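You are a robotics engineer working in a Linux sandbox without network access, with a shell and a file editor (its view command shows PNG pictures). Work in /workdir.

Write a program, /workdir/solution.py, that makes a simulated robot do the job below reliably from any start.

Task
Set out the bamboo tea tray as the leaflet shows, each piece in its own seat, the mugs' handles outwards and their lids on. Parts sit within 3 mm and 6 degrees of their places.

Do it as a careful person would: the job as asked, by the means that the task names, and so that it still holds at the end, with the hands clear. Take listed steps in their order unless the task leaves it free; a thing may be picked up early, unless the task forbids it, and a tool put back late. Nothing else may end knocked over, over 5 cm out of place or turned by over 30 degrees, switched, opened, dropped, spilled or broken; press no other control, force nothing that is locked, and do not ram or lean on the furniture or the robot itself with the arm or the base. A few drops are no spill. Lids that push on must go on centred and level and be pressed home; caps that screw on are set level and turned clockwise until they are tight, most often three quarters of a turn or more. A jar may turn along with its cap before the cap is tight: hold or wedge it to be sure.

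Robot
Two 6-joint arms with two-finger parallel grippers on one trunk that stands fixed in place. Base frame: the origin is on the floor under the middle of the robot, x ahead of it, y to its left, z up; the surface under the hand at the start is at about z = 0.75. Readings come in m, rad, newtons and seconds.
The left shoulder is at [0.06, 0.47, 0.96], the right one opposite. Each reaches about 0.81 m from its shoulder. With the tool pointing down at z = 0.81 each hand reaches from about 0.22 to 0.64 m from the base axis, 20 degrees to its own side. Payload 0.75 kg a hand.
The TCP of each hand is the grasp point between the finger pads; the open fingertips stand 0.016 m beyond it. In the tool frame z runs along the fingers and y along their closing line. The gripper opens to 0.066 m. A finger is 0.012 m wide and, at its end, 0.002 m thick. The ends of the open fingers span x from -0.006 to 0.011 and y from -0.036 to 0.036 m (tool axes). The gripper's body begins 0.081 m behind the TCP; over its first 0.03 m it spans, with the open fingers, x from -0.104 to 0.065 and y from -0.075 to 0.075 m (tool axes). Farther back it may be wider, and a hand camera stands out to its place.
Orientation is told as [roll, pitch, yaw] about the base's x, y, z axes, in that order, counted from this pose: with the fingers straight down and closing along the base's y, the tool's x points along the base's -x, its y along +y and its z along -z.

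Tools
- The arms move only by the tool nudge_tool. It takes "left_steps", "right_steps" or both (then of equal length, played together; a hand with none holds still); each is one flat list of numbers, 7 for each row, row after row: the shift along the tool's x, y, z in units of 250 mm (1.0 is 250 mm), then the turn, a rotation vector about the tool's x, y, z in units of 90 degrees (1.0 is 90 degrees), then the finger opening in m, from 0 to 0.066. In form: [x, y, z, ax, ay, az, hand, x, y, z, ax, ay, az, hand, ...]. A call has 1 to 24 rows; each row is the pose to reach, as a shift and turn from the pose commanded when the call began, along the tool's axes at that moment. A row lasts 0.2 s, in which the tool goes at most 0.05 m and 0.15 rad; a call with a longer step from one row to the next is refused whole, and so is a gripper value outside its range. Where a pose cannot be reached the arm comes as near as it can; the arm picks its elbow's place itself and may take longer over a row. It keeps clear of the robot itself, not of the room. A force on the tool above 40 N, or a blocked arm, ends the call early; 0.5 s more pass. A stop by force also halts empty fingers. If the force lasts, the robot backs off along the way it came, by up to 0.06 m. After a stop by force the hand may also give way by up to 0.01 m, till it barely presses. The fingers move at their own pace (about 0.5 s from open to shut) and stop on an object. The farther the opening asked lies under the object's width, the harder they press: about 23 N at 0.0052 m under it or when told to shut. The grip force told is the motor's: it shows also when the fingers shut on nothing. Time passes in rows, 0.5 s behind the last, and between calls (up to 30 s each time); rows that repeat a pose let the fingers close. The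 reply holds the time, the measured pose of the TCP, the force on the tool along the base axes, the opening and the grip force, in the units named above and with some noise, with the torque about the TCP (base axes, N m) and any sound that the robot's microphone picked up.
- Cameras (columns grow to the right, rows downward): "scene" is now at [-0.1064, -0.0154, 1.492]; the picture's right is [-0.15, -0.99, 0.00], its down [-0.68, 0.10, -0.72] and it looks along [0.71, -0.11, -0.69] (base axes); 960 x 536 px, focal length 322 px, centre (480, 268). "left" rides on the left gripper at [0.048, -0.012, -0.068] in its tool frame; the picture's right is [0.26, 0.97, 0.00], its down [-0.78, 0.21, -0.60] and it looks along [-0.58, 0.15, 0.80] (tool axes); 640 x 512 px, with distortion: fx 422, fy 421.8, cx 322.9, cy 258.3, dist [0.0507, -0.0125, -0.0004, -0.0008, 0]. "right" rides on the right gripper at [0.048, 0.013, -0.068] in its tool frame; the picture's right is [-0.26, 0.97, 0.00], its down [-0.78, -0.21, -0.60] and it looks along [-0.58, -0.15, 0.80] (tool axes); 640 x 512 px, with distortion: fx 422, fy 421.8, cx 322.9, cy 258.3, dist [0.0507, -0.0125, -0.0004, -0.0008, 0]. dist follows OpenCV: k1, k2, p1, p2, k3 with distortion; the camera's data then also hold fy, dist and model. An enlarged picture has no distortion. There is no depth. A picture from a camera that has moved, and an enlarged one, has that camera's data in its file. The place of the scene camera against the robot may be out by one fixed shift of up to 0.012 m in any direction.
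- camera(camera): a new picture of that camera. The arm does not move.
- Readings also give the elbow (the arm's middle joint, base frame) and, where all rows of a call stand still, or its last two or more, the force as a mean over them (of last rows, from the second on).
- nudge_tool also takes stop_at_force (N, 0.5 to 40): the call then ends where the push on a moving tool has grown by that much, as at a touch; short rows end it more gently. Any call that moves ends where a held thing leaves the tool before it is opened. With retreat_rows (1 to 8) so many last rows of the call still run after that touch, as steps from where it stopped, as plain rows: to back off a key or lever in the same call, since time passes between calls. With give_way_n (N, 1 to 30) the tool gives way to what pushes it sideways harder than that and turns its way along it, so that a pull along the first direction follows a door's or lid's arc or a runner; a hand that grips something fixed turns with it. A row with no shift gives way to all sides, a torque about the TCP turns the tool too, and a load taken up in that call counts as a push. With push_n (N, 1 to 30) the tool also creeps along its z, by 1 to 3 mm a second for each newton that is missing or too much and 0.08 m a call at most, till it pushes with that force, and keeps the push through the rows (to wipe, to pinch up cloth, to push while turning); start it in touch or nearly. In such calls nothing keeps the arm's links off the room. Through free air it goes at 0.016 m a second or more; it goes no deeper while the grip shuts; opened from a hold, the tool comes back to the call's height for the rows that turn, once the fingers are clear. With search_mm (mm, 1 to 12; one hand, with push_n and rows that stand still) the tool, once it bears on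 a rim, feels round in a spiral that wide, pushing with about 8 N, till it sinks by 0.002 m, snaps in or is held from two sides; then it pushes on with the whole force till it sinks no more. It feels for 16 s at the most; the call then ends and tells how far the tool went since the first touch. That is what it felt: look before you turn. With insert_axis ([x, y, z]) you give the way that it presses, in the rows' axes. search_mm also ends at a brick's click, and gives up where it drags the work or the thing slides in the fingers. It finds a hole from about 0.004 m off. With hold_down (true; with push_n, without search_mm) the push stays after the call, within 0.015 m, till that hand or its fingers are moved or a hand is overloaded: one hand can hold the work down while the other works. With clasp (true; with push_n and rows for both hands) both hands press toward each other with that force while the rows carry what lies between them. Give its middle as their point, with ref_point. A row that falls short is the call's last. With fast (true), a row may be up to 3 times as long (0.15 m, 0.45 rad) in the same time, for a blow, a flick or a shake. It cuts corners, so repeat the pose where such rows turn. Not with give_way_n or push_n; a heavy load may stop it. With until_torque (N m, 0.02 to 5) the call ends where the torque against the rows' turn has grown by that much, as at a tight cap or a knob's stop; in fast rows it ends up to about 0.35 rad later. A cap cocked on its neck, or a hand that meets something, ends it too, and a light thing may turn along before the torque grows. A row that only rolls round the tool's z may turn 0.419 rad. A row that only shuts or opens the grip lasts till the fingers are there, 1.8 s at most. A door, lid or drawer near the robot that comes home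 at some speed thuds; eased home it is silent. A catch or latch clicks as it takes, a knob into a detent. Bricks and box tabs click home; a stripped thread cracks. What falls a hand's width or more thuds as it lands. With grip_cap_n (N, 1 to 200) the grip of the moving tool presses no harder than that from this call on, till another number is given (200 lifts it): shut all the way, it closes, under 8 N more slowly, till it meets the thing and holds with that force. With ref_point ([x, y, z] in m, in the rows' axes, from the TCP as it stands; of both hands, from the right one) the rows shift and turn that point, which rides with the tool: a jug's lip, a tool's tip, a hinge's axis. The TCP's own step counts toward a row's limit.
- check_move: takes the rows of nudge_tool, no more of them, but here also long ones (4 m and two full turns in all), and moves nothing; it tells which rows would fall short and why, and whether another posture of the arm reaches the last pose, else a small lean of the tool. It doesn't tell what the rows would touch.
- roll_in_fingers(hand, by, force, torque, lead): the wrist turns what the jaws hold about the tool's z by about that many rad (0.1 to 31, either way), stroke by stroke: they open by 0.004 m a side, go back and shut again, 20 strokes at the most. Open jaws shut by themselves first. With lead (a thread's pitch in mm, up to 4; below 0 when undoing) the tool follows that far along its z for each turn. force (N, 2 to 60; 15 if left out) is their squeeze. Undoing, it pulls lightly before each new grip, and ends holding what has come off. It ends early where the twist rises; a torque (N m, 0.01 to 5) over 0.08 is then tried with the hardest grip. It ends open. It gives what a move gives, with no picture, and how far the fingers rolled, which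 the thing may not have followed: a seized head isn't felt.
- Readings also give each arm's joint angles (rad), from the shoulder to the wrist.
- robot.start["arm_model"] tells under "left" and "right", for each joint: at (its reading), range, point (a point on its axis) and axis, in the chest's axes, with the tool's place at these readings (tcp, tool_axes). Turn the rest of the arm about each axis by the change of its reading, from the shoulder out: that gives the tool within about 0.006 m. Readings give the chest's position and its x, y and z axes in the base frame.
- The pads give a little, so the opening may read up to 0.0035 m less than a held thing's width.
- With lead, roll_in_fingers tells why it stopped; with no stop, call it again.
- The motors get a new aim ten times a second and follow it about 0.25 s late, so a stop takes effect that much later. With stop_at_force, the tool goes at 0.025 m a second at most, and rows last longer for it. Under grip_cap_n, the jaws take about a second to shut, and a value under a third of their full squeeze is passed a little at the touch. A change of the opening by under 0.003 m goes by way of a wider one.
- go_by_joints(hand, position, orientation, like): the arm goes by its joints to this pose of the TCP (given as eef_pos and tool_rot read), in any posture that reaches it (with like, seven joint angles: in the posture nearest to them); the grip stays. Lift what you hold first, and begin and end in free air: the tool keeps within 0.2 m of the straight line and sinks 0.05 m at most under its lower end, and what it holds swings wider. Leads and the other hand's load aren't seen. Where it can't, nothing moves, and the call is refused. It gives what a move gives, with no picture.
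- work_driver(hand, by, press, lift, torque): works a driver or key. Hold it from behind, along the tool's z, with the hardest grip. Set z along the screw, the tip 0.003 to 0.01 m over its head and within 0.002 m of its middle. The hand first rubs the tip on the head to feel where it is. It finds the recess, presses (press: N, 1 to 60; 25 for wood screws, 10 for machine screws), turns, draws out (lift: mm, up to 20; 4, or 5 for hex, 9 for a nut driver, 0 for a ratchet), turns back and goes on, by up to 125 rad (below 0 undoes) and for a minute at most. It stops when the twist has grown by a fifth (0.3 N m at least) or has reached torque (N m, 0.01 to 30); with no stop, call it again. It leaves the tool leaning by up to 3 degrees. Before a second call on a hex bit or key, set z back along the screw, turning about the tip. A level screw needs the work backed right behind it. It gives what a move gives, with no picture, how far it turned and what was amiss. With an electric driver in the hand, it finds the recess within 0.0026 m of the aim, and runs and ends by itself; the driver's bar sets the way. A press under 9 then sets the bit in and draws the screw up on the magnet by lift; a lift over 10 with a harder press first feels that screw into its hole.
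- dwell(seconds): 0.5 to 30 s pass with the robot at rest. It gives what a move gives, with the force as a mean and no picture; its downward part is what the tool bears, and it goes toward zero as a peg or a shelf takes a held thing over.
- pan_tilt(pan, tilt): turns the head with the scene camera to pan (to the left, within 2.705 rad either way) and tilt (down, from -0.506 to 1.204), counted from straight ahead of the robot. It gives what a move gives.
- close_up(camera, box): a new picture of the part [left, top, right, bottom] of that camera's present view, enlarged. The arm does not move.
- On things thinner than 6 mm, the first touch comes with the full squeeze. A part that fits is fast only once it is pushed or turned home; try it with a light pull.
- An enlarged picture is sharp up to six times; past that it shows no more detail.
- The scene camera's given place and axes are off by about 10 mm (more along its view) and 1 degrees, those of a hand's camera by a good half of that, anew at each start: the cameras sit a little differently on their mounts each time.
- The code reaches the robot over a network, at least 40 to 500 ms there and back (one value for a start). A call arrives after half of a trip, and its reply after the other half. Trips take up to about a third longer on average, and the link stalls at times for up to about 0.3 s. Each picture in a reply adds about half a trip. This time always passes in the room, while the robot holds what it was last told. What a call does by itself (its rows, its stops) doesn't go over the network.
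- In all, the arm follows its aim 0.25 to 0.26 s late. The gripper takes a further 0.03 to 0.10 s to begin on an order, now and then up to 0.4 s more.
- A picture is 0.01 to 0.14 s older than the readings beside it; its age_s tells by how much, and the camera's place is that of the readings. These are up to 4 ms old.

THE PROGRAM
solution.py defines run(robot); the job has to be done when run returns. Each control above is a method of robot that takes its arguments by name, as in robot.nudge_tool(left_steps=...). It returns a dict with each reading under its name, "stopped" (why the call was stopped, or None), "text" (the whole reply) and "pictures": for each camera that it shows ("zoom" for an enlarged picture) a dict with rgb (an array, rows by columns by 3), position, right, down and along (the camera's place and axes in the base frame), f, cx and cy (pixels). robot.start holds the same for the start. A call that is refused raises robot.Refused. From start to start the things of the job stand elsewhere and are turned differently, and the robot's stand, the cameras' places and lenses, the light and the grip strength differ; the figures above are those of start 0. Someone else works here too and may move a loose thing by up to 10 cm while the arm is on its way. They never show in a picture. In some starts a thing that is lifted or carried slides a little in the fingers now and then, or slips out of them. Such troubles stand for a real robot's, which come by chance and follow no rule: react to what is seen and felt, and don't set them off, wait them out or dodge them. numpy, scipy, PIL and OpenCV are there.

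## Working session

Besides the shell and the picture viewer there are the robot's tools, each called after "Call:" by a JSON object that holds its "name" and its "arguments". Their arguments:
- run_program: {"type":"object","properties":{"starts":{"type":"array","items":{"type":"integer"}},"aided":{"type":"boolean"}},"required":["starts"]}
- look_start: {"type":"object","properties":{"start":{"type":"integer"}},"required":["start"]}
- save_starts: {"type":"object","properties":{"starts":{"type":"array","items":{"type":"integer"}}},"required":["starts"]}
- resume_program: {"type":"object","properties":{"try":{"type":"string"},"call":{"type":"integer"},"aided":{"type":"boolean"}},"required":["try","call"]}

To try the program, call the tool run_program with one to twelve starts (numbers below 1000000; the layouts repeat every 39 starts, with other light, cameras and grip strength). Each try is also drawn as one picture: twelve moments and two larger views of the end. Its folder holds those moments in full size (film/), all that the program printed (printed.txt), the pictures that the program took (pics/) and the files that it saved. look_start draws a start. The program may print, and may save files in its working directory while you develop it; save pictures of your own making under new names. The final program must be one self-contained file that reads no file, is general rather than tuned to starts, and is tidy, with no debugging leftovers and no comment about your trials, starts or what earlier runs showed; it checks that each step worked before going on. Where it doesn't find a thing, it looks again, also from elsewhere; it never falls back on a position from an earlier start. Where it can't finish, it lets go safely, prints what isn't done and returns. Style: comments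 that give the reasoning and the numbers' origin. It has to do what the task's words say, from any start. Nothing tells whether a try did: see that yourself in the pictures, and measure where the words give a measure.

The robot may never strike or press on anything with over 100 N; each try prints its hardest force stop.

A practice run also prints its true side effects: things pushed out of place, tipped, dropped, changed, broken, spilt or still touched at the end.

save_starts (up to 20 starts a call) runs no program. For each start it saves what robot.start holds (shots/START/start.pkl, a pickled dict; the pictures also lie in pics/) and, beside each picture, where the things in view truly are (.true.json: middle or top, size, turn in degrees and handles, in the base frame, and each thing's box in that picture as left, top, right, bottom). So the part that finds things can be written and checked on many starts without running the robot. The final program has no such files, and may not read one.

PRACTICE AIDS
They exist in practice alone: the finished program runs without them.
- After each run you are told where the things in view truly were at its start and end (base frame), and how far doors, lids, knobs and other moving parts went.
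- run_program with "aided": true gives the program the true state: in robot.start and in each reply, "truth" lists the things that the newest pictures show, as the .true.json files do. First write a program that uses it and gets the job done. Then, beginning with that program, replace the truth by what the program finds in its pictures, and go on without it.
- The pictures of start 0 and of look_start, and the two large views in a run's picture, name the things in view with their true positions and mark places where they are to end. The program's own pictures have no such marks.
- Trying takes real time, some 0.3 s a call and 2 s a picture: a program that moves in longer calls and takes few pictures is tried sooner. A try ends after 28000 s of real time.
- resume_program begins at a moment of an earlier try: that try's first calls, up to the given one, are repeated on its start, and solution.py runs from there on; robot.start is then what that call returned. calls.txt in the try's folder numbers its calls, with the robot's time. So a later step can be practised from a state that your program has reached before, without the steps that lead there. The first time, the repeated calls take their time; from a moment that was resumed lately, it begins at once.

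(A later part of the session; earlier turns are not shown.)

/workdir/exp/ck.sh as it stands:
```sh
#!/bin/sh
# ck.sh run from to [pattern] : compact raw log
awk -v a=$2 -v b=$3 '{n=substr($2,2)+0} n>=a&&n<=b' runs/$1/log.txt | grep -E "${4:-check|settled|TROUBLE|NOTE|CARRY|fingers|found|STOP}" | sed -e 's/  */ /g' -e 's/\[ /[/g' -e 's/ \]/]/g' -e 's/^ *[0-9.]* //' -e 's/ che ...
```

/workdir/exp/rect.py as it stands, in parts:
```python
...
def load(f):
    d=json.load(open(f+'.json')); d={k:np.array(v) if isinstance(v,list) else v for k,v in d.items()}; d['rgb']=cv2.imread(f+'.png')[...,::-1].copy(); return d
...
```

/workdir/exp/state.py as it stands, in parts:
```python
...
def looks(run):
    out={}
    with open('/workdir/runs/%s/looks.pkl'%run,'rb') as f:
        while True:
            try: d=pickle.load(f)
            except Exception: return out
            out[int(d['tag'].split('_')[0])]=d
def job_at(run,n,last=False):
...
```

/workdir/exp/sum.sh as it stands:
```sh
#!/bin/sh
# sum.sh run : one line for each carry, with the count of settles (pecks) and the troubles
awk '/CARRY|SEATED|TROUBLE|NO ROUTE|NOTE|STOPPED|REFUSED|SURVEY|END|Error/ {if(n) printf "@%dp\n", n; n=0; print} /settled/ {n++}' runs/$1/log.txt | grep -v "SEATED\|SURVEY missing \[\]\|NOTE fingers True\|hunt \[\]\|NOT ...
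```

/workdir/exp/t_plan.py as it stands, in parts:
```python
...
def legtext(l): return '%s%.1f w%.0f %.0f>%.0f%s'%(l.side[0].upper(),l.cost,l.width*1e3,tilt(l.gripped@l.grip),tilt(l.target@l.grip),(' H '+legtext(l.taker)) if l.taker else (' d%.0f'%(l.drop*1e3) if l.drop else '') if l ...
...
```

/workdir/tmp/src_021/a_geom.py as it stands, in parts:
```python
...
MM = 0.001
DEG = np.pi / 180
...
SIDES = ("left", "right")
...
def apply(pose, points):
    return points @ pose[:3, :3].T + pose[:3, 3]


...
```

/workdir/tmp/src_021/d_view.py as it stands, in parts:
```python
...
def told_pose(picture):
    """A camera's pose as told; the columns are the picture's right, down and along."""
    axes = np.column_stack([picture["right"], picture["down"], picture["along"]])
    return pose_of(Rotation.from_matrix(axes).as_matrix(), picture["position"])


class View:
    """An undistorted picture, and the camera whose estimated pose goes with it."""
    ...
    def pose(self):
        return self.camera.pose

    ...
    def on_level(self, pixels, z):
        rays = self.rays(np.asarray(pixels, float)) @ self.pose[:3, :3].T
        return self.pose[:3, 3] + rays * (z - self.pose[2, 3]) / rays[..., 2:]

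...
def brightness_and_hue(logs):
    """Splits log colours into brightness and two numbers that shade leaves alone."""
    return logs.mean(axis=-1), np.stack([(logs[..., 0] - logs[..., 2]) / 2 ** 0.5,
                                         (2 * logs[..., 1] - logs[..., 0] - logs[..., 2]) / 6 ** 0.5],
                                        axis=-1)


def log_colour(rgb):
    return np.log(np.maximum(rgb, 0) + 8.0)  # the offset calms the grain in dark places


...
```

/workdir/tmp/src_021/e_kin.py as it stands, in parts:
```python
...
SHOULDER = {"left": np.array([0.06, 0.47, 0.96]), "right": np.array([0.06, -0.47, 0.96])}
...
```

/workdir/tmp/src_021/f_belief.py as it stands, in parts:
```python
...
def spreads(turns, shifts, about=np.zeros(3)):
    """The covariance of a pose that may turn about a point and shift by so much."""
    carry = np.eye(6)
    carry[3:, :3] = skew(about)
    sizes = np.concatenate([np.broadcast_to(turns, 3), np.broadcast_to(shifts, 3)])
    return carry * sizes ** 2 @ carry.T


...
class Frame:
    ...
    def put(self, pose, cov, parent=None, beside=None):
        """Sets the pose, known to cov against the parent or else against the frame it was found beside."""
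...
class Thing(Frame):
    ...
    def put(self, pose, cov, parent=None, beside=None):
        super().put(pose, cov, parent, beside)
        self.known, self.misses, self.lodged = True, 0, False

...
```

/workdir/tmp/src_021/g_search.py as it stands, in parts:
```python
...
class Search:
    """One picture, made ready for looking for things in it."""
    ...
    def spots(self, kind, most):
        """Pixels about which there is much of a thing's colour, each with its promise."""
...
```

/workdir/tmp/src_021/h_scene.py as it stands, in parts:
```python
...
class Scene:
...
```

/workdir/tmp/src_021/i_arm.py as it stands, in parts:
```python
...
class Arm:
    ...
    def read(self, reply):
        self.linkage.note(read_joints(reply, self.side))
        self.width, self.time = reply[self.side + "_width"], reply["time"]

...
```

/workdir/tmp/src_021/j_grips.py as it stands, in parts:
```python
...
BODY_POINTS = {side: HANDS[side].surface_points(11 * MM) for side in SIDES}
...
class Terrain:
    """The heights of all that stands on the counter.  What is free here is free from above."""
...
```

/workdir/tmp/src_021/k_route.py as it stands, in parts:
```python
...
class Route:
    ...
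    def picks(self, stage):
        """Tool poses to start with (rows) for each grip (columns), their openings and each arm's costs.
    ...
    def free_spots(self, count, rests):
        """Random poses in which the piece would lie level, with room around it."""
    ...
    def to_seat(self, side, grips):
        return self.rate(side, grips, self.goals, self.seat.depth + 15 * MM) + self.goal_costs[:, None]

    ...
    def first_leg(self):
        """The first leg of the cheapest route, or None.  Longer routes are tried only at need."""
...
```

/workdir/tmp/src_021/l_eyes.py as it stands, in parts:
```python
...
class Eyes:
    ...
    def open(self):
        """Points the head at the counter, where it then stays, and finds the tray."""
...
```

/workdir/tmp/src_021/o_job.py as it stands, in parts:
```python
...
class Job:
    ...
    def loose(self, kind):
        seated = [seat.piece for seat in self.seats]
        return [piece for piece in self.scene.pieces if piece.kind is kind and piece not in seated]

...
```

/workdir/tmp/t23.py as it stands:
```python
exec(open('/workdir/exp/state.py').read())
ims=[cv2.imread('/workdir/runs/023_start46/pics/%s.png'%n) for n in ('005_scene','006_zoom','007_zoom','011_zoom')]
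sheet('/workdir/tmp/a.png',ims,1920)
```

View /workdir/tmp/a.png

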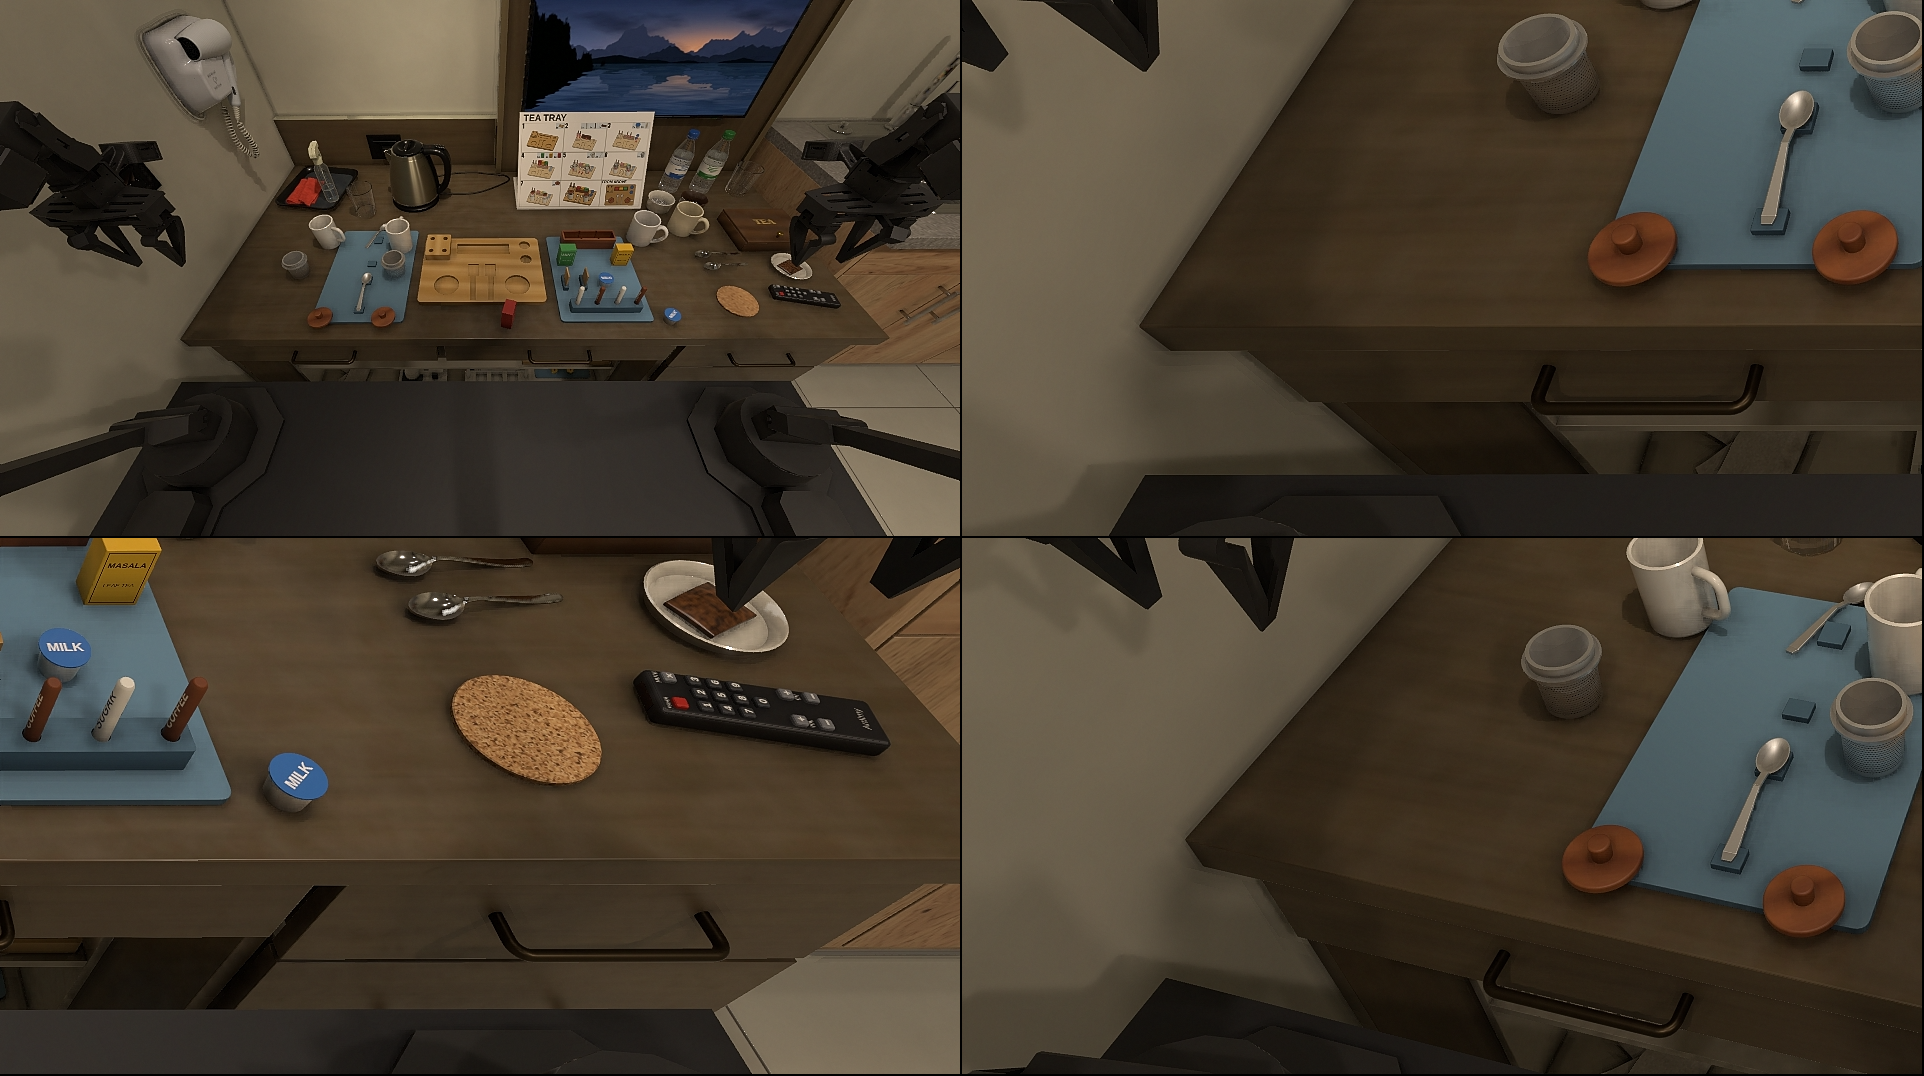

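```bash
cd /workdir && sed -n '/^def log_colour/,/^class View/p' src/d_view.py; cat > tmp/t24.py <<'E'
exec(open('/workdir/exp/state.py').read())
np.set_printoptions(precision=2)
cc=Search.colour_cast; C=[]
def f(h): r=cc(h); C.append(r); return r
Search.colour_cast=staticmethod(f)
for p in sorted(glob.glob('/workdir/runs/023_*/pics/005_scene.png')):
    sc=Scene(); d=load(p); sc.camera.put(told_pose(d),spreads(1.2*DEG,8*MM)); v=View(d,sc.camera); C.clear()
    s=Search(v,sc); sp=[(round(a,2),v.on_level(b,0.77)[:2]) for a,b in s.spots(sc.tray.kind,4)]
    light,hue=brightness_and_hue(log_colour(cv2.GaussianBlur(v.soft,(0,0),0.5)))
    run=p.split('/')[-3]
    for z in ('006','007','008'):
        try: Search(View(load(p.replace('005_scene',z+'_zoom')),sc.camera),sc)
        except FileNotFoundError: pass
    print(run,*C,'plate',np.median(hue[440:520,400:560].reshape(-1,2),axis=0),*sp)
    if '46' in run:
        for n,(a,b) in dict(tray=(265,490),counter=(320,450),felt=(300,390),wall=(150,100)).items(): print('   ',n,np.median(hue[a-4:a+4,b-6:b+6].reshape(-1,2),axis=0),np.median(light[a-4:a+4,b-6:b+6]))
E
python3 tmp/t24.py | sed -e 's/np.float64//g' -e 's/array//g'
```

```text
def log_colour(rgb):
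    return np.log(np.maximum(rgb, 0) + 8.0)  # the offset calms the grain in dark places


class Edges:
    """The edge points of a body that a view should show, with the step in colour at each."""

    def __init__(self, view, body, others, spacing=4.0, most=500):
        self.view = view
        bodies = [body] + others
        for density in (1, 4):  # of a large body that is mostly hidden, more points are tried
            points, normals = outline_points(view, body, spacing, most * density)
            pixels = view.pixels(points)
            keep = np.flatnonzero(view.inside(pixels, 6))
            sight = Sight(view, bodies, pixels[keep])
            keep = keep[sight.cast(pixels[keep])[0] > view.local(points[keep])[:, 2] - 0.7 * MM]
            if len(keep) > most / 4 or len(points) < 0.99 * most:
                break
        self.total = len(points)
        offsets = 1.3 * normals[keep]
        depth, owner, colour = sight.cast(np.vstack([pixels[keep] - offsets, pixels[keep] + offsets]))
        veiled = np.array([each.veil for each in bodies] + [False])[owner].reshape(2, -1).any(axis=0)
        before, after = log_colour(colour).reshape(2, -1, 3)
        shown = ~veiled & (np.abs(after - before).max(axis=1) > 0.02)
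        # Two like faces, one behind the other, still part at an outline.
        shown |= ~veiled & (np.ptp(np.minimum(depth, 9).reshape(2, -1), axis=0) > 5 * MM)
        keep = keep[shown]
        self.points, self.normals, self.pixels = points[keep], normals[keep], pixels[keep]
        self.step_light = (after - before)[shown].mean(axis=1)
        # In pixels: the blur, or from close by the models' error of about 0.3 mm.
        self.tolerance = np.maximum(0.3 * MM * view.focal / view.local(self.points)[:, 2], 1.0)
        paints = colour.reshape(2, -1, 3)[:, shown]
        hued = (paints.max(axis=2) > BLACK[0] + 0.1).all(axis=0)  # black takes on any hue around it
        self.step_hue = 0.8 * brightness_and_hue(np.log(paints[1] / paints[0]))[1] * hued[:, None]

    def __len__(self):
        return len(self.points)

    def likeness(self, before, after, rows=slice(None)):
        """How well the step between two colours suits each edge's expected one (0 to 1)."""
        light, hue = brightness_and_hue(log_colour(after) - log_colour(before))
        want_light, want_hue = self.step_light[rows, None], self.step_hue[rows, None]
        wanted = np.linalg.norm(want_hue, axis=-1)
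        strength = np.sqrt(light ** 2 + 2.5 * np.sum(hue ** 2, axis=-1))
        # Blur and colour cast scale a change of hue, so its direction counts, not its size.
        along = np.sum(hue * unit(want_hue), axis=-1)
        stray = np.linalg.norm(hue - np.clip(along, 0.25 * wanted, 1.3 * wanted)[..., None]
                               * unit(want_hue), axis=-1)
        # A sheen pales the brighter face, so a foreseen step in brightness excuses some hue.
        foreseen = np.sqrt(np.maximum(light * want_light, 0))
        fit = 1 / (1 + (stray / (0.05 + 0.1 * wanted + 0.1 * np.abs(light) + 0.2 * foreseen)) ** 2)
        # Where the hue must change, that tells an edge from a shadow's.  Elsewhere the
        # brightness has to do: shade can reverse its step, but seldom a large one.
        by_hue = np.clip(wanted / 0.1 - 0.8, 0, 1)
        sign = np.where(light * want_light < 0, 0.15 + 0.7 * np.exp(-np.abs(want_light) / 0.2), 1.0)
        fit *= (by_hue * np.clip(along / (0.3 * wanted + 1e-6), 0.1, 1) * (0.7 + 0.3 * sign)
                + (1 - by_hue) * sign)
        return fit * strength ** 2 / (strength ** 2 + 0.07 ** 2)

    def best_shift(self, covariance):
        """The shift of all points in the picture that suits it best, and the search's pitch."""
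        rows = np.linspace(0, len(self) - 1, min(len(self), 110)).astype(int)
        spread = np.sqrt(np.diag(covariance))
        reach = np.minimum(3 * spread + 2, 90)
        pitch = max(1.5, np.sqrt(reach.prod()) / 13)
        image = cv2.GaussianBlur(self.view.soft, (0, 0), 0.45 * pitch)
        axes = [np.arange(-(r // pitch), r // pitch + 1) * pitch for r in reach]
        shifts = np.stack(np.meshgrid(*axes), axis=-1).reshape(-1, 2)
        places = self.pixels[rows, None] + shifts
        across = (0.8 + 0.7 * pitch) * self.normals[rows, None]
        score = self.likeness(self.view.sample(places - across, image),
                              self.view.sample(places + across, image), rows)
        score = np.where(self.view.inside(places), score, score.mean()).mean(axis=0)
        unlikely = np.sum(shifts @ np.linalg.inv(covariance + np.eye(2)) * shifts, axis=1)
        return shifts[np.argmax(score - 0.004 * unlikely)], pitch

    def search(self, shifts, reach):
        """Steps in colour along each normal: their offsets and their likeness, best first."""
        marks = np.arange(-reach - 3, reach + 3.1, 0.5)
        middle = self.pixels + shifts
        tangents = self.normals[:, ::-1] * [1, -1]
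        line = middle[:, None] + marks[None, :, None] * self.normals[:, None]
        profile = sum(self.view.sample(line + k * tangents[:, None]) for k in (-1.5, 0, 1.5)) / 3
        slope = np.linalg.norm(profile[:, 2:] - profile[:, :-2], axis=-1)[:, 3:-3]
        like = self.likeness(profile[:, :-8], profile[:, 8:])[:, 1:-1]
        left, mid, right = slope[:, :-2], slope[:, 1:-1], slope[:, 2:]
        like *= (mid > left) & (mid >= right) & self.view.inside(line[:, 5:-5], 2)
        # Sharpening draws a faint false step on both sides of each strong one.
        like *= np.minimum(1.6 * mid / (cv2.dilate(mid, np.ones((1, 15))) + 1e-6), 1) ** 3
        offsets = marks[5:-5] + 0.25 * (left - right) / np.minimum(left - 2 * mid + right, -1e-6)
        offsets += np.sum(shifts * self.normals, axis=1)[:, None]
        best = np.argsort(-like, axis=1)[:, :5]
        self.offsets = np.take_along_axis(offsets, best, axis=1)
        self.likes = np.take_along_axis(like, best, axis=1)

    def gradients(self, directions):
        """How far each point moves along a direction of the picture, per twist of its body."""
        local = self.view.local(self.points)
        flat = local[:, :2] / local[:, 2:]
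        way = np.column_stack([directions, -np.sum(directions * flat, axis=1)])
        way = (way * self.view.focal / local[:, 2:]) @ self.view.pose[:3, :3].T
        return np.hstack([np.cross(self.points, way), way])

    def matches(self, expected, spread):
        """Each point's offset to its likeliest step, and the trust in it (0 to 1)."""
        weights = self.likes * np.exp(-0.5 * ((self.offsets - expected[:, None])
                                              / np.reshape(spread, (-1, 1))) ** 2)
        best = np.argmax(weights, axis=1)
        rows = np.arange(len(best))
        top = weights[rows, best]
        return self.offsets[rows, best], top / (weights.sum(axis=1) + 0.25)

    def confirmed(self, expected):
        """How well each point has a step at the expected offset that runs along its edge."""
        likes = self.likes * np.exp(-0.5 * ((self.offsets - expected[:, None])
                                            / self.tolerance[:, None]) ** 2)
        middle = self.pixels + expected[:, None] * self.normals
        ways = np.stack([self.normals, self.normals[:, ::-1] * [1, -1]], axis=1)
        across, along = np.sum((self.view.sample(middle[:, None] + 1.2 * ways)
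                                - self.view.sample(middle[:, None] - 1.2 * ways)) ** 2, axis=-1).T
        straight = np.clip((across / (across + along + 1e-6) - 0.55) / 0.3, 0, 1)
        return np.minimum(likes.max(axis=1) / 0.45, 1) * straight

    def outlined(self, expected):
        """How well each point has any sharp step along its edge there; a sheen may change all colours."""
        marks = (self.pixels[:, None] + (expected[:, None] + np.outer(self.tolerance, np.linspace(-1, 1, 5))
                                         )[..., None] * self.normals[:, None])

        def step(way):
            before, after = (log_colour(self.view.sample(marks + sign * way[:, None])) for sign in (-1, 1))
            light, hue = brightness_and_hue(after - before)
            return light ** 2 + 2.5 * np.sum(hue ** 2, axis=-1) + 1e-9

        across, wide = step(1.5 * self.normals), step(4.5 * self.normals)
        along = step(1.5 * self.normals[:, ::-1] * [1, -1])
        return np.max(across / (across + 0.06 ** 2) * np.clip(4 * across / (across + along) - 2.4, 0, 1)
                      * np.clip(4 * np.sqrt(across / wide) - 1.6, 0, 1), axis=1)


class Fit:
    """A body's pose fitted to one view, starting from a guess with a covariance in its own axes.

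    support: the share of its visible edges that the picture confirms, with the right colours.
    presence: the same, or in any colours less the 0.12 that these gain by chance, if that is more.
    info, pull: curvature and slope of the picture's likelihood at the fitted pose.
    """

    FEWEST = 14  # edge points; fewer say nothing about a body

    def __init__(self, view, mesh, pose, prior, others):
        self.pose, self.support, self.presence = pose, 0.0, 0.0
        self.offset, self.info = np.zeros(6), np.zeros((6, 6))
        stiffness = np.linalg.inv(prior)
        doubt = prior
        for attempt in range(5):
            edges = Edges(view, Body(mesh, self.pose), others)
            self.count, self.total = len(edges), edges.total
            if self.count < self.FEWEST:
                self.support = 0.0
                return
            own = twist_map(self.pose)
            slopes = edges.gradients(edges.normals) @ own
            step = np.zeros(6)
            if attempt == 0:
                step, doubt = self.slide(edges, own, prior)
            step = self.settle(edges, slopes, step, doubt, stiffness)
            self.offset += step
            self.pose = self.pose @ small_pose(step)
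            moved = np.abs(slopes @ step).max()
            if moved < 1.5:
                break
            doubt = prior * min(1.0, (0.3 * moved) ** 2 / np.sum(slopes @ prior * slopes, axis=1).mean())
        self.pull = stiffness @ self.offset
        self.presence = max(self.support, edges.outlined(slopes @ step).mean() - 0.12)

    def score(self):
        """Confirmed edge points less a charge for all, so that hiding some gains nothing."""
        return (self.presence - 0.3) * self.count / max(self.total, 1)

    def evidence(self):
        """How much of the picture a found thing explains; most things stand upright."""
        return (self.merit - 0.35) * self.count / max(self.total / 500, 1) * (1.3 if self.pose[2, 2] > 0.85 else 1.0)

    @staticmethod
    def slide(edges, own, prior):
        """Where the guess is vague, first finds the shift of the whole outline."""
        across = np.array([edges.gradients(np.tile(way, (len(edges), 1))).mean(axis=0)
                           for way in np.eye(2)]) @ own
        spread = across @ prior @ across.T
        if np.diag(spread).max() < 2.5 ** 2:
            return np.zeros(6), prior
        shift, pitch = edges.best_shift(spread)
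        gain = prior @ across.T @ np.linalg.inv(spread + pitch ** 2 * np.eye(2))
        return gain @ shift, prior - gain @ across @ prior

    def settle(self, edges, slopes, step, doubt, stiffness):
        """Pairs points with steps in colour, ever more narrowly, and solves for the pose."""
        own = twist_map(self.pose)
        shifts = np.column_stack([edges.gradients(np.tile(way, (len(edges), 1))) @ own @ step
                                  for way in np.eye(2)])
        spread = np.sqrt(np.sum(slopes @ doubt * slopes, axis=1))
        edges.search(shifts, int(min(2.5 * np.percentile(spread + 0.8 * edges.tolerance, 85), 24)))
        # Errors of model and blur run alike along an edge: some 60 points count, to half a pixel.
        worth = min(1.0, 60 / len(edges)) / (0.5 * edges.tolerance) ** 2
        for narrowing in 0.65 ** np.arange(8):
            width = np.hypot(narrowing * spread, 0.7 * edges.tolerance)
            offsets, trust = edges.matches(slopes @ step, width)
            weighted = slopes.T * trust * worth * (0.7 * edges.tolerance / width)
            self.info = weighted @ slopes
            step = np.linalg.solve(self.info + stiffness, weighted @ offsets - stiffness @ self.offset)
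        self.confirmed, self.pixels = edges.confirmed(slopes @ step), edges.pixels + shifts
        self.support = self.confirmed.mean()
        return step
023_start42 [ 0.03 -0.03] [ 0.01 -0.03] [ 0.01 -0.03] [ 0.04 -0.01] plate [ 0.02 -0.01] (0.88, ([ 0.48, -0.08])) (0.4, ([ 0.43, -0.27])) (0.24, ([ 0.38, -0.77])) (0.23, ([0.43, 0.11]))
023_start46 [-0.07 -0.04] [-0.06 -0.04] [ 0.1  -0.01] plate [0.13 0.  ] (0.96, ([0.34, 0.52])) (0.92, ([ 0.42, -0.6 ])) (0.88, ([ 0.78, -0.  ])) (0.86, ([ 0.3 , -0.71]))
    tray [0.61 0.1 ] 4.5710907
    counter [0.42 0.05] 3.9214492
    felt [-0.15  0.05] 4.542991
    wall [0.21 0.03] 3.593902
023_start53 [0.04 0.01] [0.04 0.01] [0.04 0.01] [0.07 0.01] plate [0.05 0.01] (0.86, ([ 0.51, -0.08])) (0.34, ([ 0.45, -0.27])) (0.27, ([0.45, 0.11])) (0.18, ([ 0.36, -0.72]))
023_start61 [0.01 0.01] [0.01 0.01] [0.01 0.01] [0.01 0.01] plate [0.01 0.01] (0.89, ([0.4 , 0.02])) (0.38, ([ 0.36, -0.16])) (0.29, ([0.36, 0.19])) (0.19, ([0.99, 0.5 ]))
023_start71 [-0.01  0.01] [-0.01  0.01] [-0.01  0.01] [0.01 0.01] plate [-0.02  0.01] (0.82, ([0.56, 0.04])) (0.3, ([ 0.5 , -0.16])) (0.16, ([0.5 , 0.24])) (0.15, ([ 0.45, -0.61]))
023_start74 [0.01 0.01] [-0.01  0.01] [-0.01  0.01] [0.01 0.01] plate [-0.01  0.03] (0.85, ([ 0.46, -0.09])) (0.39, ([ 0.41, -0.28])) (0.21, ([ 0.36, -0.77])) (0.19, ([0.51, 0.1 ]))
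023_start76 [0.09 0.01] [0.09 0.01] [0.09 0.01] [0.1  0.01] plate [0.09 0.02] (0.84, ([0.44, 0.06])) (0.37, ([ 0.49, -0.14])) (0.25, ([ 0.35, -0.62])) (0.25, ([0.4 , 0.24]))
023_start77 [0.04 0.01] [0.04 0.01] [0.04 0.01] [0.04 0.01] plate [0.03 0.01] (0.88, ([0.36, 0.05])) (0.39, ([ 0.4 , -0.13])) (0.29, ([0.32, 0.22])) (0.21, ([ 0.28, -0.59]))
```

```bash
cd /workdir && W=170 sh exp/sum.sh 023_start122 | grep -v "@[1-4]p$" | head -32; grep -n "CARRY lid" runs/023_start122/log.txt | cut -c1-200; grep -h PROBE runs/023_*/log.txt | cut -c14-110 | sed -e 's/  */ /g' | sort -k2,3 | awk '{printf "%s | ", $0} NR%2==0 {print ""}'
```

```text
c44 infuser [396 226 782] L0 w56 0>0 relay [583 353 758]
c68 tray asked -89 slid 0 [1 0 0]
c68 lid [411 122 762] tilt 1 R0 w16 39>40 relay [457 -441 750]
c98 tray asked -89 slid 0 [1 0 0]
c112 STOPPED stopped in row 7 (Lhand): the held thing Lthe tool; the commanded pose is now the measured one
c112 TROUBLE in move stopped in row 7 (Lhand): the held thing Lthe tool; the commanded pose is now the measured one
c120 tray asked -89 slid -54 [-52 2 0]
c149 tray asked -35 slid -88 [-86 4 0]
c149 organiser [691 -208 778] R6 w4 30>30 relay [460 27 766]
c175 organiser [461 27 785] L0 w42 30>30 @9p
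c536 plan NO ROUTE ['divider', 'divider']
c778 red carton [617 -209 790] R4 w43 20>20 relay [420 -23 766]
c846 yellow carton [617 -287 790] R4 w43 10>10 relay [445 -40 766]
c912 green carton [616 -131 790] R5 w43 30>30 relay [462 -37 766]
c937 green carton [462 -36 796] tilt 1 L1 w43 40>40 seat drop 22
c959 rethink in put_down 
c959 new leg L5 w40 40>40 relay [494 175 766]
c1036 tray asked 48 slid -48 [-46 -2 0]
c1063 tray asked 8 slid -45 [-43 -3 0]
c1240 infuser [584 351 790] L0 w56 30>30
c1250 TROUBLE in pick the Lhand missed the infuser
c1259 infuser [595 570 782] L0 w56 30>30
c1268 TROUBLE in pick the Lhand missed the infuser
c1390 plan NO ROUTE ['lid']
c1404 plan NO ROUTE ['lid']
c1404 clearing None.0
c1404 uncovering None (..1)
c1413 clearing None.0
c1413 uncovering None (..1)
c1422 clearing None.0
c1422 uncovering None (..1)
109: 116.7 c68 CARRY lid [411.9 122.4 762.3] tilt 1 seat [0. 0. 0.] right cost 0.9 w16 pad[ 0.   0.5 18.4] lean 39>40 relay [ 457.  -441.1  750. ] cpu 25
1732:2294.9 c1363 CARRY lid [446.7 552.6 770.2] tilt 17 seat [ 0.  0. 59.] left cost 0.4 w16 pad[ 0.   0.4 18.3] lean 14>30 seat drop 0 cpu 137
OBE empty coffee stick 0.14 0.14 44/61 [ 2.6 -3.7 -0. -1.4 3.3 -1.6] | OBE empty coffee stick 0.16 0.16 55/66 [-0.7 -2.7 0. -2.8 -0.7 8.4] | 
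ROBE empty coffee stick 0.20 0.20 70/70 [ 1.4 -2. 0. -1. 0.3 21.3] | ROBE empty divider 0.19 0.19 58/78 [-4.1 -1.5 -9.2 -5.3 1.7 -4.1] | 
ROBE empty divider 0.21 0.21 99/100 [ 4.6 -15.9 -2.6 2.4 -1.9 35.7] | ROBE empty divider 0.42 0.42 98/103 [ 1.8 -2.3 -4.6 2.2 -5. 31.2] | 
PROBE empty green carton 0.33 0.33 143/164 [-4. -4.4 -2.5 17.3 -4.3 51.7] | ROBE empty green carton 0.18 0.27 74/132 [ 2.6 -2.6 -2.4 -1.1 -0.4 -2. ] | 
ROBE empty green carton 0.27 0.27 84/132 [-3.2 4.5 3. -9.2 -2.9 -3.4] | PROBE empty infuser 0.45 0.58 278/340 [ 1.7 -2.6 -0. 5.1 -0.2 3.6] | 
PROBE empty infuser 0.46 0.50 257/322 [-2.8 -3.5 -0. 7.2 -5.7 3.4] | ROBE empty infuser 0.48 0.48 310/338 [ 6.1 4.5 -0. -3.8 -5.2 13.5] | 
PROBE empty lid 0.16 0.34 141/207 [ 8.7 5.5 0. -2. 2.8 -0.7] | PROBE empty lid 0.17 0.31 147/210 [0.8 1.8 0. 1.2 0.8 2.8] | 
PROBE empty lid 0.24 0.46 140/217 [-5.3 1.9 0. -3.3 -4.7 -4.6] | ROBE empty milk 0.01 0.06 74/98 [ 2.9 -1.8 -0. -0.4 1.4 0.2] | 
ROBE empty milk 0.02 0.12 98/103 [ 2. 4.7 -0. -2.5 1.5 9.4] | ROBE empty milk 0.03 0.09 98/104 [-4. 3.9 -0. 0.7 -1.8 9.9] | 
PROBE empty mug 0.08 0.08 299/319 [ 0.2 0.6 1.4 -0.4 2.2 -0.2] | PROBE empty mug 0.14 0.14 306/335 [-0.4 0.5 0. -8. 2.3 8.4] | 
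ROBE empty mug 0.14 0.16 298/325 [ 1. 2.6 -1.3 0.6 2.5 6.5] | OBE empty organiser 0.33 0.33 370/490 [-1. 9.3 -0.8 -1.7 -0.3 1.5] | 
OBE empty organiser 0.33 0.33 394/500 [-2.4 8.5 -2.4 -4.4 -3.3 3.5] | OBE empty organiser 0.35 0.35 384/488 [ 1.3 8.5 1.2 -2.9 0.4 1.6] | 
ROBE empty red carton 0.25 0.30 83/130 [ 2.6 -5.8 1.4 3.9 3.6 -0.2] | ROBE empty red carton 0.35 0.37 109/153 [ 4.1 6.2 2.4 0. 6.9 12.2] | 
ROBE empty red carton 0.36 0.36 78/132 [-3.8 7.7 -3.1 -9. -3.6 -8.8] | PROBE empty spoon 0.32 0.32 167/172 [-2.8 2.1 0.5 -3. 2.7 5.3] | 
ROBE empty spoon 0.30 0.30 164/169 [ 1.6 2.6 -0.3 -3.6 0.6 5.1] | ROBE empty spoon 0.30 0.30 172/178 [ 2.9 2. -0.3 -3.3 -0.3 4.6] | 
ROBE empty sugar stick 0.14 0.31 61/70 [-2.8 1. -0. 3.1 -9.9 15.5] | ROBE empty sugar stick 0.18 0.18 49/64 [ -3.9 2.1 -0. -4.2 -12.9 0.2] | 
ROBE empty sugar stick 0.20 0.20 55/62 [ -5. -5.8 -0. 5.5 -17. 7.6] | ROBE empty yellow carton 0.29 0.29 79/140 [-1.3 -2.3 -0.4 -2.9 -1.5 -1. ] | 
ROBE empty yellow carton 0.51 0.51 127/151 [ -3.6 -17.2 -0.3 0.1 13. 38.1] | ROBE empty yellow carton 0.57 0.57 58/99 [-3.1 -0.4 -0.3 0.7 -2.7 -6.8] | 
PROBE full coffee stick 0.70 0.74 51/60 [-0.6 -1.8 -0. 2.3 -0.8 0.8] | PROBE full coffee stick 0.77 0.82 48/63 [ 1.2 2. -0. -2.9 2.7 0.8] | 
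PROBE full coffee stick 0.88 0.88 48/63 [ 1.2 0.7 -0. -0.5 0.8 -2.5] | PROBE full divider 0.23 0.36 62/98 [-1.3 -2.6 0.1 1.4 0.1 18.9] | 
PROBE full divider 0.25 0.36 49/92 [-1.4 -1.3 0.8 -0.1 -0.2 13.9] | PROBE full divider 0.72 0.72 23/82 [-1.5 1.5 -2.5 -2. -1.3 1.3] | 
PROBE full lid 0.61 0.76 153/221 [-2.3 -2.3 0. 0.9 -0.7 0.7] | PROBE full lid 0.70 0.82 160/230 [ 0.4 -1.7 -0. 0.1 -0.5 0.2] | 
PROBE full lid 0.72 0.75 150/217 [ 1.4 -1.5 -0. -1.7 -1. -1.3] | PROBE full lid 0.72 0.83 150/216 [-0.5 2. 0. -0.4 -1.1 0.3] | 
PROBE full lid 0.72 0.83 157/227 [-0.1 0.5 -0. -1.5 -1.1 -1.4] | PROBE full lid 0.74 0.74 149/215 [-0.3 1. -0. 1.1 -0.2 -0.6] | 
PROBE full milk 0.95 0.95 77/102 [ 0.7 0. 0. -0.4 -0.1 0.1] | PROBE full milk 0.98 0.98 80/104 [0.4 0.3 0. 0.1 1.1 0.9] | 
PROBE full milk 0.98 0.98 81/108 [ 0.9 0.3 -0. -0.2 1.8 1.2] | PROBE full red carton 0.82 0.83 82/119 [ 0.4 1.8 0.2 -2. -0.1 -1.5] | 
PROBE full red carton 0.84 0.84 82/115 [-3.8 3.1 -2.9 -4.9 -4.1 3.1] | PROBE full red carton 0.87 0.87 77/114 [-0.8 0.5 -0.5 -0.2 -2.9 -0.6] | 
PROBE full spoon 0.97 0.97 156/162 [-0.7 2.2 -0.3 -1.8 -0.3 4.8] | PROBE full spoon 0.98 0.98 156/161 [-1. 0. -0.7 -0.2 0.5 0.7] | 
PROBE full spoon 0.99 0.99 171/176 [ 1.9 0.9 0.4 -1.2 -0.4 2.2] | PROBE full sugar stick 0.81 0.81 50/60 [-2.6 -2.5 0. 1.3 -1.5 3.5] | 
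PROBE full sugar stick 0.82 0.82 51/64 [-1.1 -0.5 0. 0.4 -0.4 1.5] | PROBE full sugar stick 0.86 0.86 50/62 [-0.5 -2.7 0. 2.7 0.7 0.8] | 
```

```bash
cd /workdir && cat > tmp/t25.py <<'E'
exec(open('/workdir/exp/state.py').read())
job=job_at('023_start122',1404,True); sc=job.scene
seat=[s for s in job.seats if not s.piece][-1]; piece=job.loose(seat.kind)[0]
print(seat.kind.name,piece.middle*1e3,seat.pose()[:3,3]*1e3,piece.pose[2,2])
r=Route(sc,piece,seat,job.rng); g=r.grips
print(np.isfinite(r.goal_costs).any())
for side in SIDES: print(side,np.isfinite(r.picks(0)[2][side]).sum(),np.isfinite(r.to_seat(side,g)).sum())
sp,c=r.free_spots(None,piece.kind.rests[:1]); print(len(sp),sp[:25,:2,3]*1e3)
l=r.first_leg(); print(l and legtext(l))
h=Terrain(sc).levels[:,0].reshape(Terrain.SHAPE); im=cv2.applyColorMap(np.uint8(np.clip((h-0.75)*1700,0,255)),cv2.COLORMAP_TURBO); im[~sc.open_ground]//=2
cv2.imwrite('/workdir/tmp/a.png',im[125:475,100:800][::-1,::-1])
E
python3 tmp/t25.py | tr '\n' ' ' | sed -e 's/  */ /g'; sh exp/ck.sh 023_start122 1360 1413 "check|found|refind|TROUBLE|NOTE|CARRY|SEATED|plan"
```

```text
lid [ 458. -443. 765.] [481. 199. 851.] 0.9999788494048919 True left 0 795 right 394 0 18 [[ 548. -236.] [ 491. 325.] [ 616. -177.] [ 612. -251.] [ 611. -147.] [ 447. 325.] [ 517. -242.] [ 646. -248.] [ 588. -401.] [ 514. -297.] [ 513. 324.] [ 527. -226.] [ 537. -308.] [ 667. -117.] [ 456. 324.] [ 449. 331.] [ 619. -123.] [ 515. -267.]] None c1363 T 0.77 s[-0.1 -0. 0. -0.9 0. 0.1] 
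c1363 SEATED ##################..
c1363 plan cpu 0.2 
c1363 CARRY lid [446.7 552.6 770.2] tilt 17 seat [0. 0. 59.] left cost 0.4 w16 pad[0. 0.4 18.3] lean 14>30 seat drop 0 cpu 137
c1367 refind lid True cpu 0.2
c1369 T 0.76 
c1378 T 0.76 h[-1.6 0.1 -0.9 1. -0.4 -0.1] s[1.5 -0. 0. -2. 2.3 28.5] 
c1382 T 0.79 h[-1.6 0.2 -0.9 1.1 -0.4 -0.1] s[0.1 -0. 0. -0.5 0.4 9.] 
c1385 T 0.81 h[-1.5 0.2 -0.9 1.1 -0.4 -0.1] s[0. -0.1 0. -1. 1.1 1.7] 
c1390 T 0.84 s[0.6 -0.4 -0. -0.9 1. -0.3] 
c1390 SEATED ###################.
c1390 plan cpu 2.4 NO ROUTE ['lid']
c1402 NOTE hunt []
c1404 refind lid True cpu 0.1
c1404 plan cpu 1.7 NO ROUTE ['lid']
c1404 NOTE clearing None cpu 0.0
c1404 NOTE uncovering None
c1411 NOTE hunt []
c1413 refind lid True cpu 0.1
c1413 plan cpu 2.4 NO ROUTE ['lid']
c1413 NOTE clearing None cpu 0.0
c1413 NOTE uncovering None
```

View /workdir/tmp/a.png

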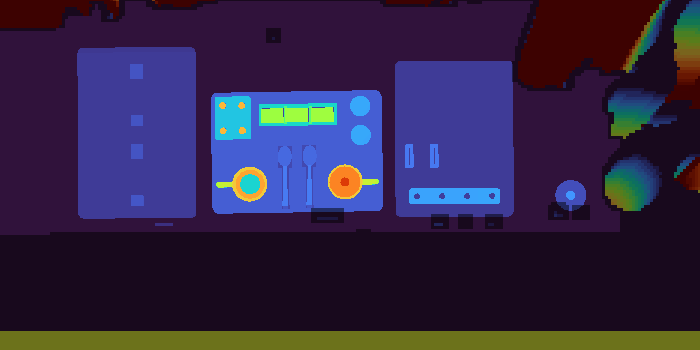

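```bash
cd /workdir && sh exp/ck.sh 023_start77 788 824 "move|TROUBLE|CARRY|NOTE|STOP" | cut -c1-135; echo; sh exp/ck.sh 023_start77 863 876 "move|CARRY|NOTE|STOP" | cut -c1-135; echo; sh exp/ck.sh 023_start77 1062 1085 "move|CARRY|NOTE|STOP" | cut -c1-135; echo;  sh exp/ck.sh 023_start77 1600 1614 "move|CARRY|NOTE|STOP|fingers" | cut -c1-150; cat > tmp/t26.py <<'E'
exec(open('/workdir/exp/state.py').read())
np.set_printoptions(precision=3,suppress=True,linewidth=200)
Ls=looks('023_start77')
for n,d in Ls.items():
    if (792<n<1060 or 1600<n<1612) and d['tag'].endswith('_left'):
        a=d['arms'][0]
        if a[1][2,3]<0.80:
            pts=apply(a[1],BODY_POINTS['left'])
            print(n,a[1][:3,3],'x',a[1][:3,0].round(2),'z',a[1][:3,2].round(2),'base dist %.3f'%np.linalg.norm((pts-SHOULDER['left'])[:,:2],axis=1).min(),'minx %.3f'%pts[:,0].min(),'low %.3f'%pts[pts[:,0]<0.19][:,2].min(initial=9))
E
python3 tmp/t26.py; grep -n "HAND_BLOCKS =\|CAMERA_BLOCK =\|FINGER_ROOT =" -A2 src/c_things.py
```

```text
c789 move l pace 30.0 miss [-0.5 0.4 -0.3] dq [0.1 -0.3 1.4 0.4 0.5 -4.5] F [4.1 -1.6 -0.6] w 65.6
c791 move l pace 30.0 miss [0.7 -0. -0.2] dq [-1.1 5. -3.3 3.2 1.1 -3.9] F [-0.5 -0.1 -0.9] w 65.6
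c792 CARRY spoon [244.3 445.5 763.9] tilt 2 seat [-50. -24. 11.] left cost 1.3 w5 pad[13. 0. 8.7] lean 2>0 seat drop 0 cpu 104
c795 move l pace 30.0 miss [-0.8 0.1 -0.6] dq [2.6 1.2 2.3 -5.4 -2.1 4.1] F [1.3 0.2 -1.7] w 15.8
c798 move l pace 10.0 miss [-1.2 0.2 -5.4] dq [-1.8 29.3 -0.7 1.2 -16.8 -2.9] F [-1.2 -0.6 3.1] w 15.8
c800 move l pace 10.0 miss [-0.6 0.2 -4.4] dq [-10.7 22.1 2.2 19.5 -20.3 -27.5] F [-1.8 -0.4 3.] w 15.8
c801 move l pace 10.0 miss [-0.6 0.2 -4.4] dq [-10.6 22.1 2.2 19.5 -20.4 -27.5] F [-1.4 0.4 3.2] w 15.8
c802 move l pace 3.8 miss [-0.5 0.2 -20.4] dq [-10.6 102.2 10.1 14.1 -108.6 -21.6] F [-1.6 0.6 2.2] w 15.8
c802 TROUBLE in pick the left hand was held up
c803 move l pace 10.0 miss [1.1 -0.5 -18.9] dq [-10.4 60.3 33. 7.4 -98. -15.6] F [0.3 -0.4 -0.5] w 15.8
c805 move l pace 30.0 miss [-1.8 -4.3 -19.2] dq [-28.8 -31. 86.9 5.8 -63. -20.8] F [-0.5 0.8 -0.5] w 15.8
c805 NOTE hop left [241.9 493.2 1149.2]
c811 CARRY spoon [244.2 445.7 763.5] tilt 1 seat [-50. -24. 11.] left cost 2.1 w5 pad[13. 0. 8.7] lean 9>10 seat drop 0 cpu 106
c813 move l pace 30.0 miss [-1. -0.3 -3.] dq [1.9 6.9 9.8 1.8 -23.6 -6.9] F [1.7 -0.3 4.6] w 15.8
c816 move l pace 10.0 miss [-0.5 -0.2 -10.7] dq [7.5 44.1 12. 11.9 -61.8 -10.2] F [1.8 -0.4 4.8] w 15.8
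c818 move l pace 10.0 miss [7. -3.6 -11.1] dq [15.5 45.2 8.5 7.9 -95.8 -9.4] F [1.1 0.7 -2.8] w 15.8
c819 move l pace 10.0 miss [7. -3.7 -11.1] dq [15.6 45.2 8.4 7.7 -95.9 -9.9] F [2.3 1. -2.5] w 15.8
c820 move l pace 3.8 miss [7. -3.7 -27.1] dq [15.6 122.4 15.8 53.9 -176.7 -62.7] F [0.5 1.8 -3.2] w 15.8
c820 TROUBLE in pick the left hand was held up
c821 move l pace 10.0 miss [3.2 -0.5 -29.1] dq [26.3 64.1 63.3 -0.9 -165.8 -4.2] F [-0.6 0.2 3.3] w 15.8
c823 move l pace 30.0 miss [-5.3 8.4 -31.2] dq [79.8 -62.3 150.2 -30. -111.2 66.8] F [-0.5 -0.9 2.8] w 15.8
c823 NOTE hop left [245.6 480. 1161.1]

c865 CARRY spoon [244.2 445.6 763.6] tilt 1 seat [-50. -24. 11.] left cost 5.1 w7 pad[-15.7 0. 8.7] lean 11>10 seat drop 0 cpu 111
c867 move l pace 30.0 miss [9.1 -3. 8.4] dq [1.3 -33.3 -16.7 -14.4 18.4 10.] F [2.1 -1.1 -6.2] w 17.4
c867 NOTE hop left [239.2 458.6 795.2]
c871 move l pace 10.0 miss [8.6 -2.7 6.8] dq [-0. -27.7 -14.4 -10.3 13.2 12.2] F [2.2 -2. -5.9] w 17.4
c873 move l pace 10.0 miss [4. -2.4 1.2] dq [-5.8 4.3 -15.8 -6.3 11.3 5.4] F [-0.6 1.4 3.9] w 17.4
c874 move l pace 10.0 miss [10. -2.4 6.8] dq [-0. -28.4 -14.3 -3.3 8. 7.2] F [1.8 -1.7 -6.4] w 17.4
c875 STOPPED stopped in row 6 (left hand): the force on the tool passed its limit at 43 N (the readings are from after the stop); the c
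c875 TROUBLE in move stopped in row 6 (left hand): the force on the tool passed its limit at 43 N (the readings are from after the stop
c876 move l pace 10.0 miss [1.8 -0.6 -0.9] dq [0.1 18.3 -13.1 -2.2 6.7 10.5] F [-4. 1.1 1.5] w 16.9

c1062 CARRY mug [499.1 292.8 800.5] tilt 0 seat [-62. -96. 8.] left cost 0.3 w5 pad[-31.1 -0.8 73.2] lean 0>0 seat drop 0 cpu 135
c1063 move r pace 30.0 miss [0.1 -0.4 -0.6] dq [-3.8 0.3 2. 1.4 -1.8 -2.5] F [0.2 -0.5 -0.1] w 65.9
c1066 move l pace 30.0 miss [-0. 1. 12.2] dq [0.2 -26. -3.7 4.1 20.3 2.6] F [7.6 -3.4 -2.2] w 15.0
c1066 NOTE hop left [451.6 295.2 866.9]
c1070 move l pace 10.0 miss [5.3 -4.4 15.4] dq [-3.1 -23.3 -21.1 -3.1 18.6 5.9] F [-0.1 0.6 -5.] w 15.0
c1072 move l pace 10.0 miss [-3.1 0.2 -6.6] dq [-2.2 17.9 -4.6 -0.6 13.7 -1.8] F [1.2 -1.7 3.1] w 15.0
c1072 NOTE rethink in pick 
c1073 move l pace 10.0 miss [-1.7 0.5 -6.4] dq [-0.3 16.8 -3.5 -0.6 9.6 0.2] F [-0.5 -0.2 2.4] w 15.0
c1075 move l pace 30.0 miss [2.5 -0.1 4.4] dq [-2. 6.4 -19.3 -0.2 5.1 0.1] F [-5. -1.2 -5.1] w 15.0
c1080 CARRY mug [489.7 298.2 800.7] tilt 0 seat [-62. -96. 8.] left cost 0.2 w5 pad[-29.5 -9.9 73.2] lean 0>0 seat drop 0 cpu 137
c1081 move l pace 30.0 miss [-0.3 0.8 11.8] dq [-0.1 -26.8 -0.9 3.7 16.9 -4.4] F [7.3 -3.7 -1.7] w 15.0
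c1084 STOPPED stopped in row 7 (left hand): the force on the tool passed its limit at 60 N (the readings are from after the stop); the 
c1084 TROUBLE in move stopped in row 7 (left hand): the force on the tool passed its limit at 60 N (the readings are from after the sto
c1085 move l pace 10.0 miss [-3.4 2.2 -13.5] dq [-2.2 29.8 3.9 7.2 6.7 -7.3] F [1.4 -0.8 3.4] w 14.8

c1600 CARRY spoon [245.5 447.4 763.2] tilt 2 seat [-50. -24. 11.] left cost 14.6 w6 pad[-0.2 0. 10.4] lean 12>10 seat drop 0 cpu 212
c1602 move l pace 30.0 miss [-0.1 -0.2 0.7] dq [1.4 -5.4 2.6 -4.1 -0.1 2.3] F [1.3 -0.6 -1.4] w 15.4
c1605 move l pace 10.0 miss [-0.3 -0.9 -0.2] dq [-5.4 2.1 -1.7 2.5 2.2 -10.4] F [1.6 0.3 -1.9] w 15.4
c1607 move l pace 3.8 miss [-1.3 -0.2 -5.9] dq [-2.2 30. 1.4 -19.2 -22.5 15.7] F [2. -0.4 4.6] w 15.4
c1608 move l pace 10.0 miss [-0.9 -0.2 -5.6] dq [-2. 29.3 0.8 -19.1 -22.4 15.2] F [1. 0.1 4.4] w 15.4
c1609 move l pace 10.0 miss [-0.7 -0.1 -5.6] dq [-1.9 28.9 0.5 -19.2 -22.6 15.2] F [0.7 0. 4.6] w 15.4
c1610 fingers l asked 0.0 read 0.0
c1611 fingers l asked 10.0 read 10.2
c1612 move l pace 10.0 miss [3.5 -0.2 -2.9] dq [-4.1 14.6 0.3 -5.7 -26. 0.7] F [-3. 0. -1.9] w 10.2
c1614 move l pace 30.0 miss [0.5 -0.6 -2.9] dq [-2.1 -7.2 14.4 -1.4 -16. -4.] F [-0.9 1. -0.7] w 10.2
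870 [0.241 0.457 0.796] x [0.06 0.99 0.15] z [-0.13  0.16 -0.98] base dist 0.115 minx 0.172 low 0.866
872 [0.241 0.457 0.788] x [0.06 0.99 0.16] z [-0.14  0.16 -0.98] base dist 0.115 minx 0.172 low 0.859
923 [0.237 0.459 0.796] x [ 0.04  1.   -0.02] z [-0.15 -0.01 -0.99] base dist 0.112 minx 0.170 low 0.870
925 [0.234 0.457 0.784] x [ 0.04  1.   -0.03] z [-0.17 -0.02 -0.99] base dist 0.110 minx 0.168 low 0.859
1011 [0.23  0.45  0.789] x [0.06 0.93 0.37] z [-0.19  0.37 -0.91] base dist 0.111 minx 0.165 low 0.854
1013 [0.235 0.441 0.785] x [0.08 0.94 0.33] z [-0.13  0.34 -0.93] base dist 0.113 minx 0.165 low 0.850
1029 [0.232 0.47  0.793] x [-0.19 -0.93 -0.33] z [-0.19  0.36 -0.91] base dist 0.111 minx 0.166 low 0.860
1031 [0.238 0.461 0.787] x [-0.1  -0.94 -0.33] z [-0.11  0.34 -0.94] base dist 0.112 minx 0.167 low 0.851
1049 [0.237 0.465 0.79 ] x [-0.07 -0.99 -0.15] z [-0.12  0.16 -0.98] base dist 0.110 minx 0.167 low 0.860
1606 [0.247 0.448 0.799] x [ 0.05  0.98 -0.21] z [-0.01 -0.21 -0.98] base dist 0.110 minx 0.169 low 0.858
243:FINGER_ROOT = ((-28, 7.5, -66), (33, 28, -46))
244-PAD = np.array([3.7, 0, 14]) * MM  # where the tips bear on what they hold
245-PAD_GIVE = 0.8 * MM  # by so much the opening reads less than a held thing's width
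--
247:HAND_BLOCKS = [((-26, -77, -100), (22, 77, -66)),  # rail
248-               ((-42, -35, -140), (30, 35, -93)),  # motor
249-               ((-108, -23, -136), (-40, 23, -92)),  # unused camera housing
--
251:CAMERA_BLOCK = ((22, -2, -92), (68, 28, -64))  # on the right hand; mirrored on the left
252-
253-
```

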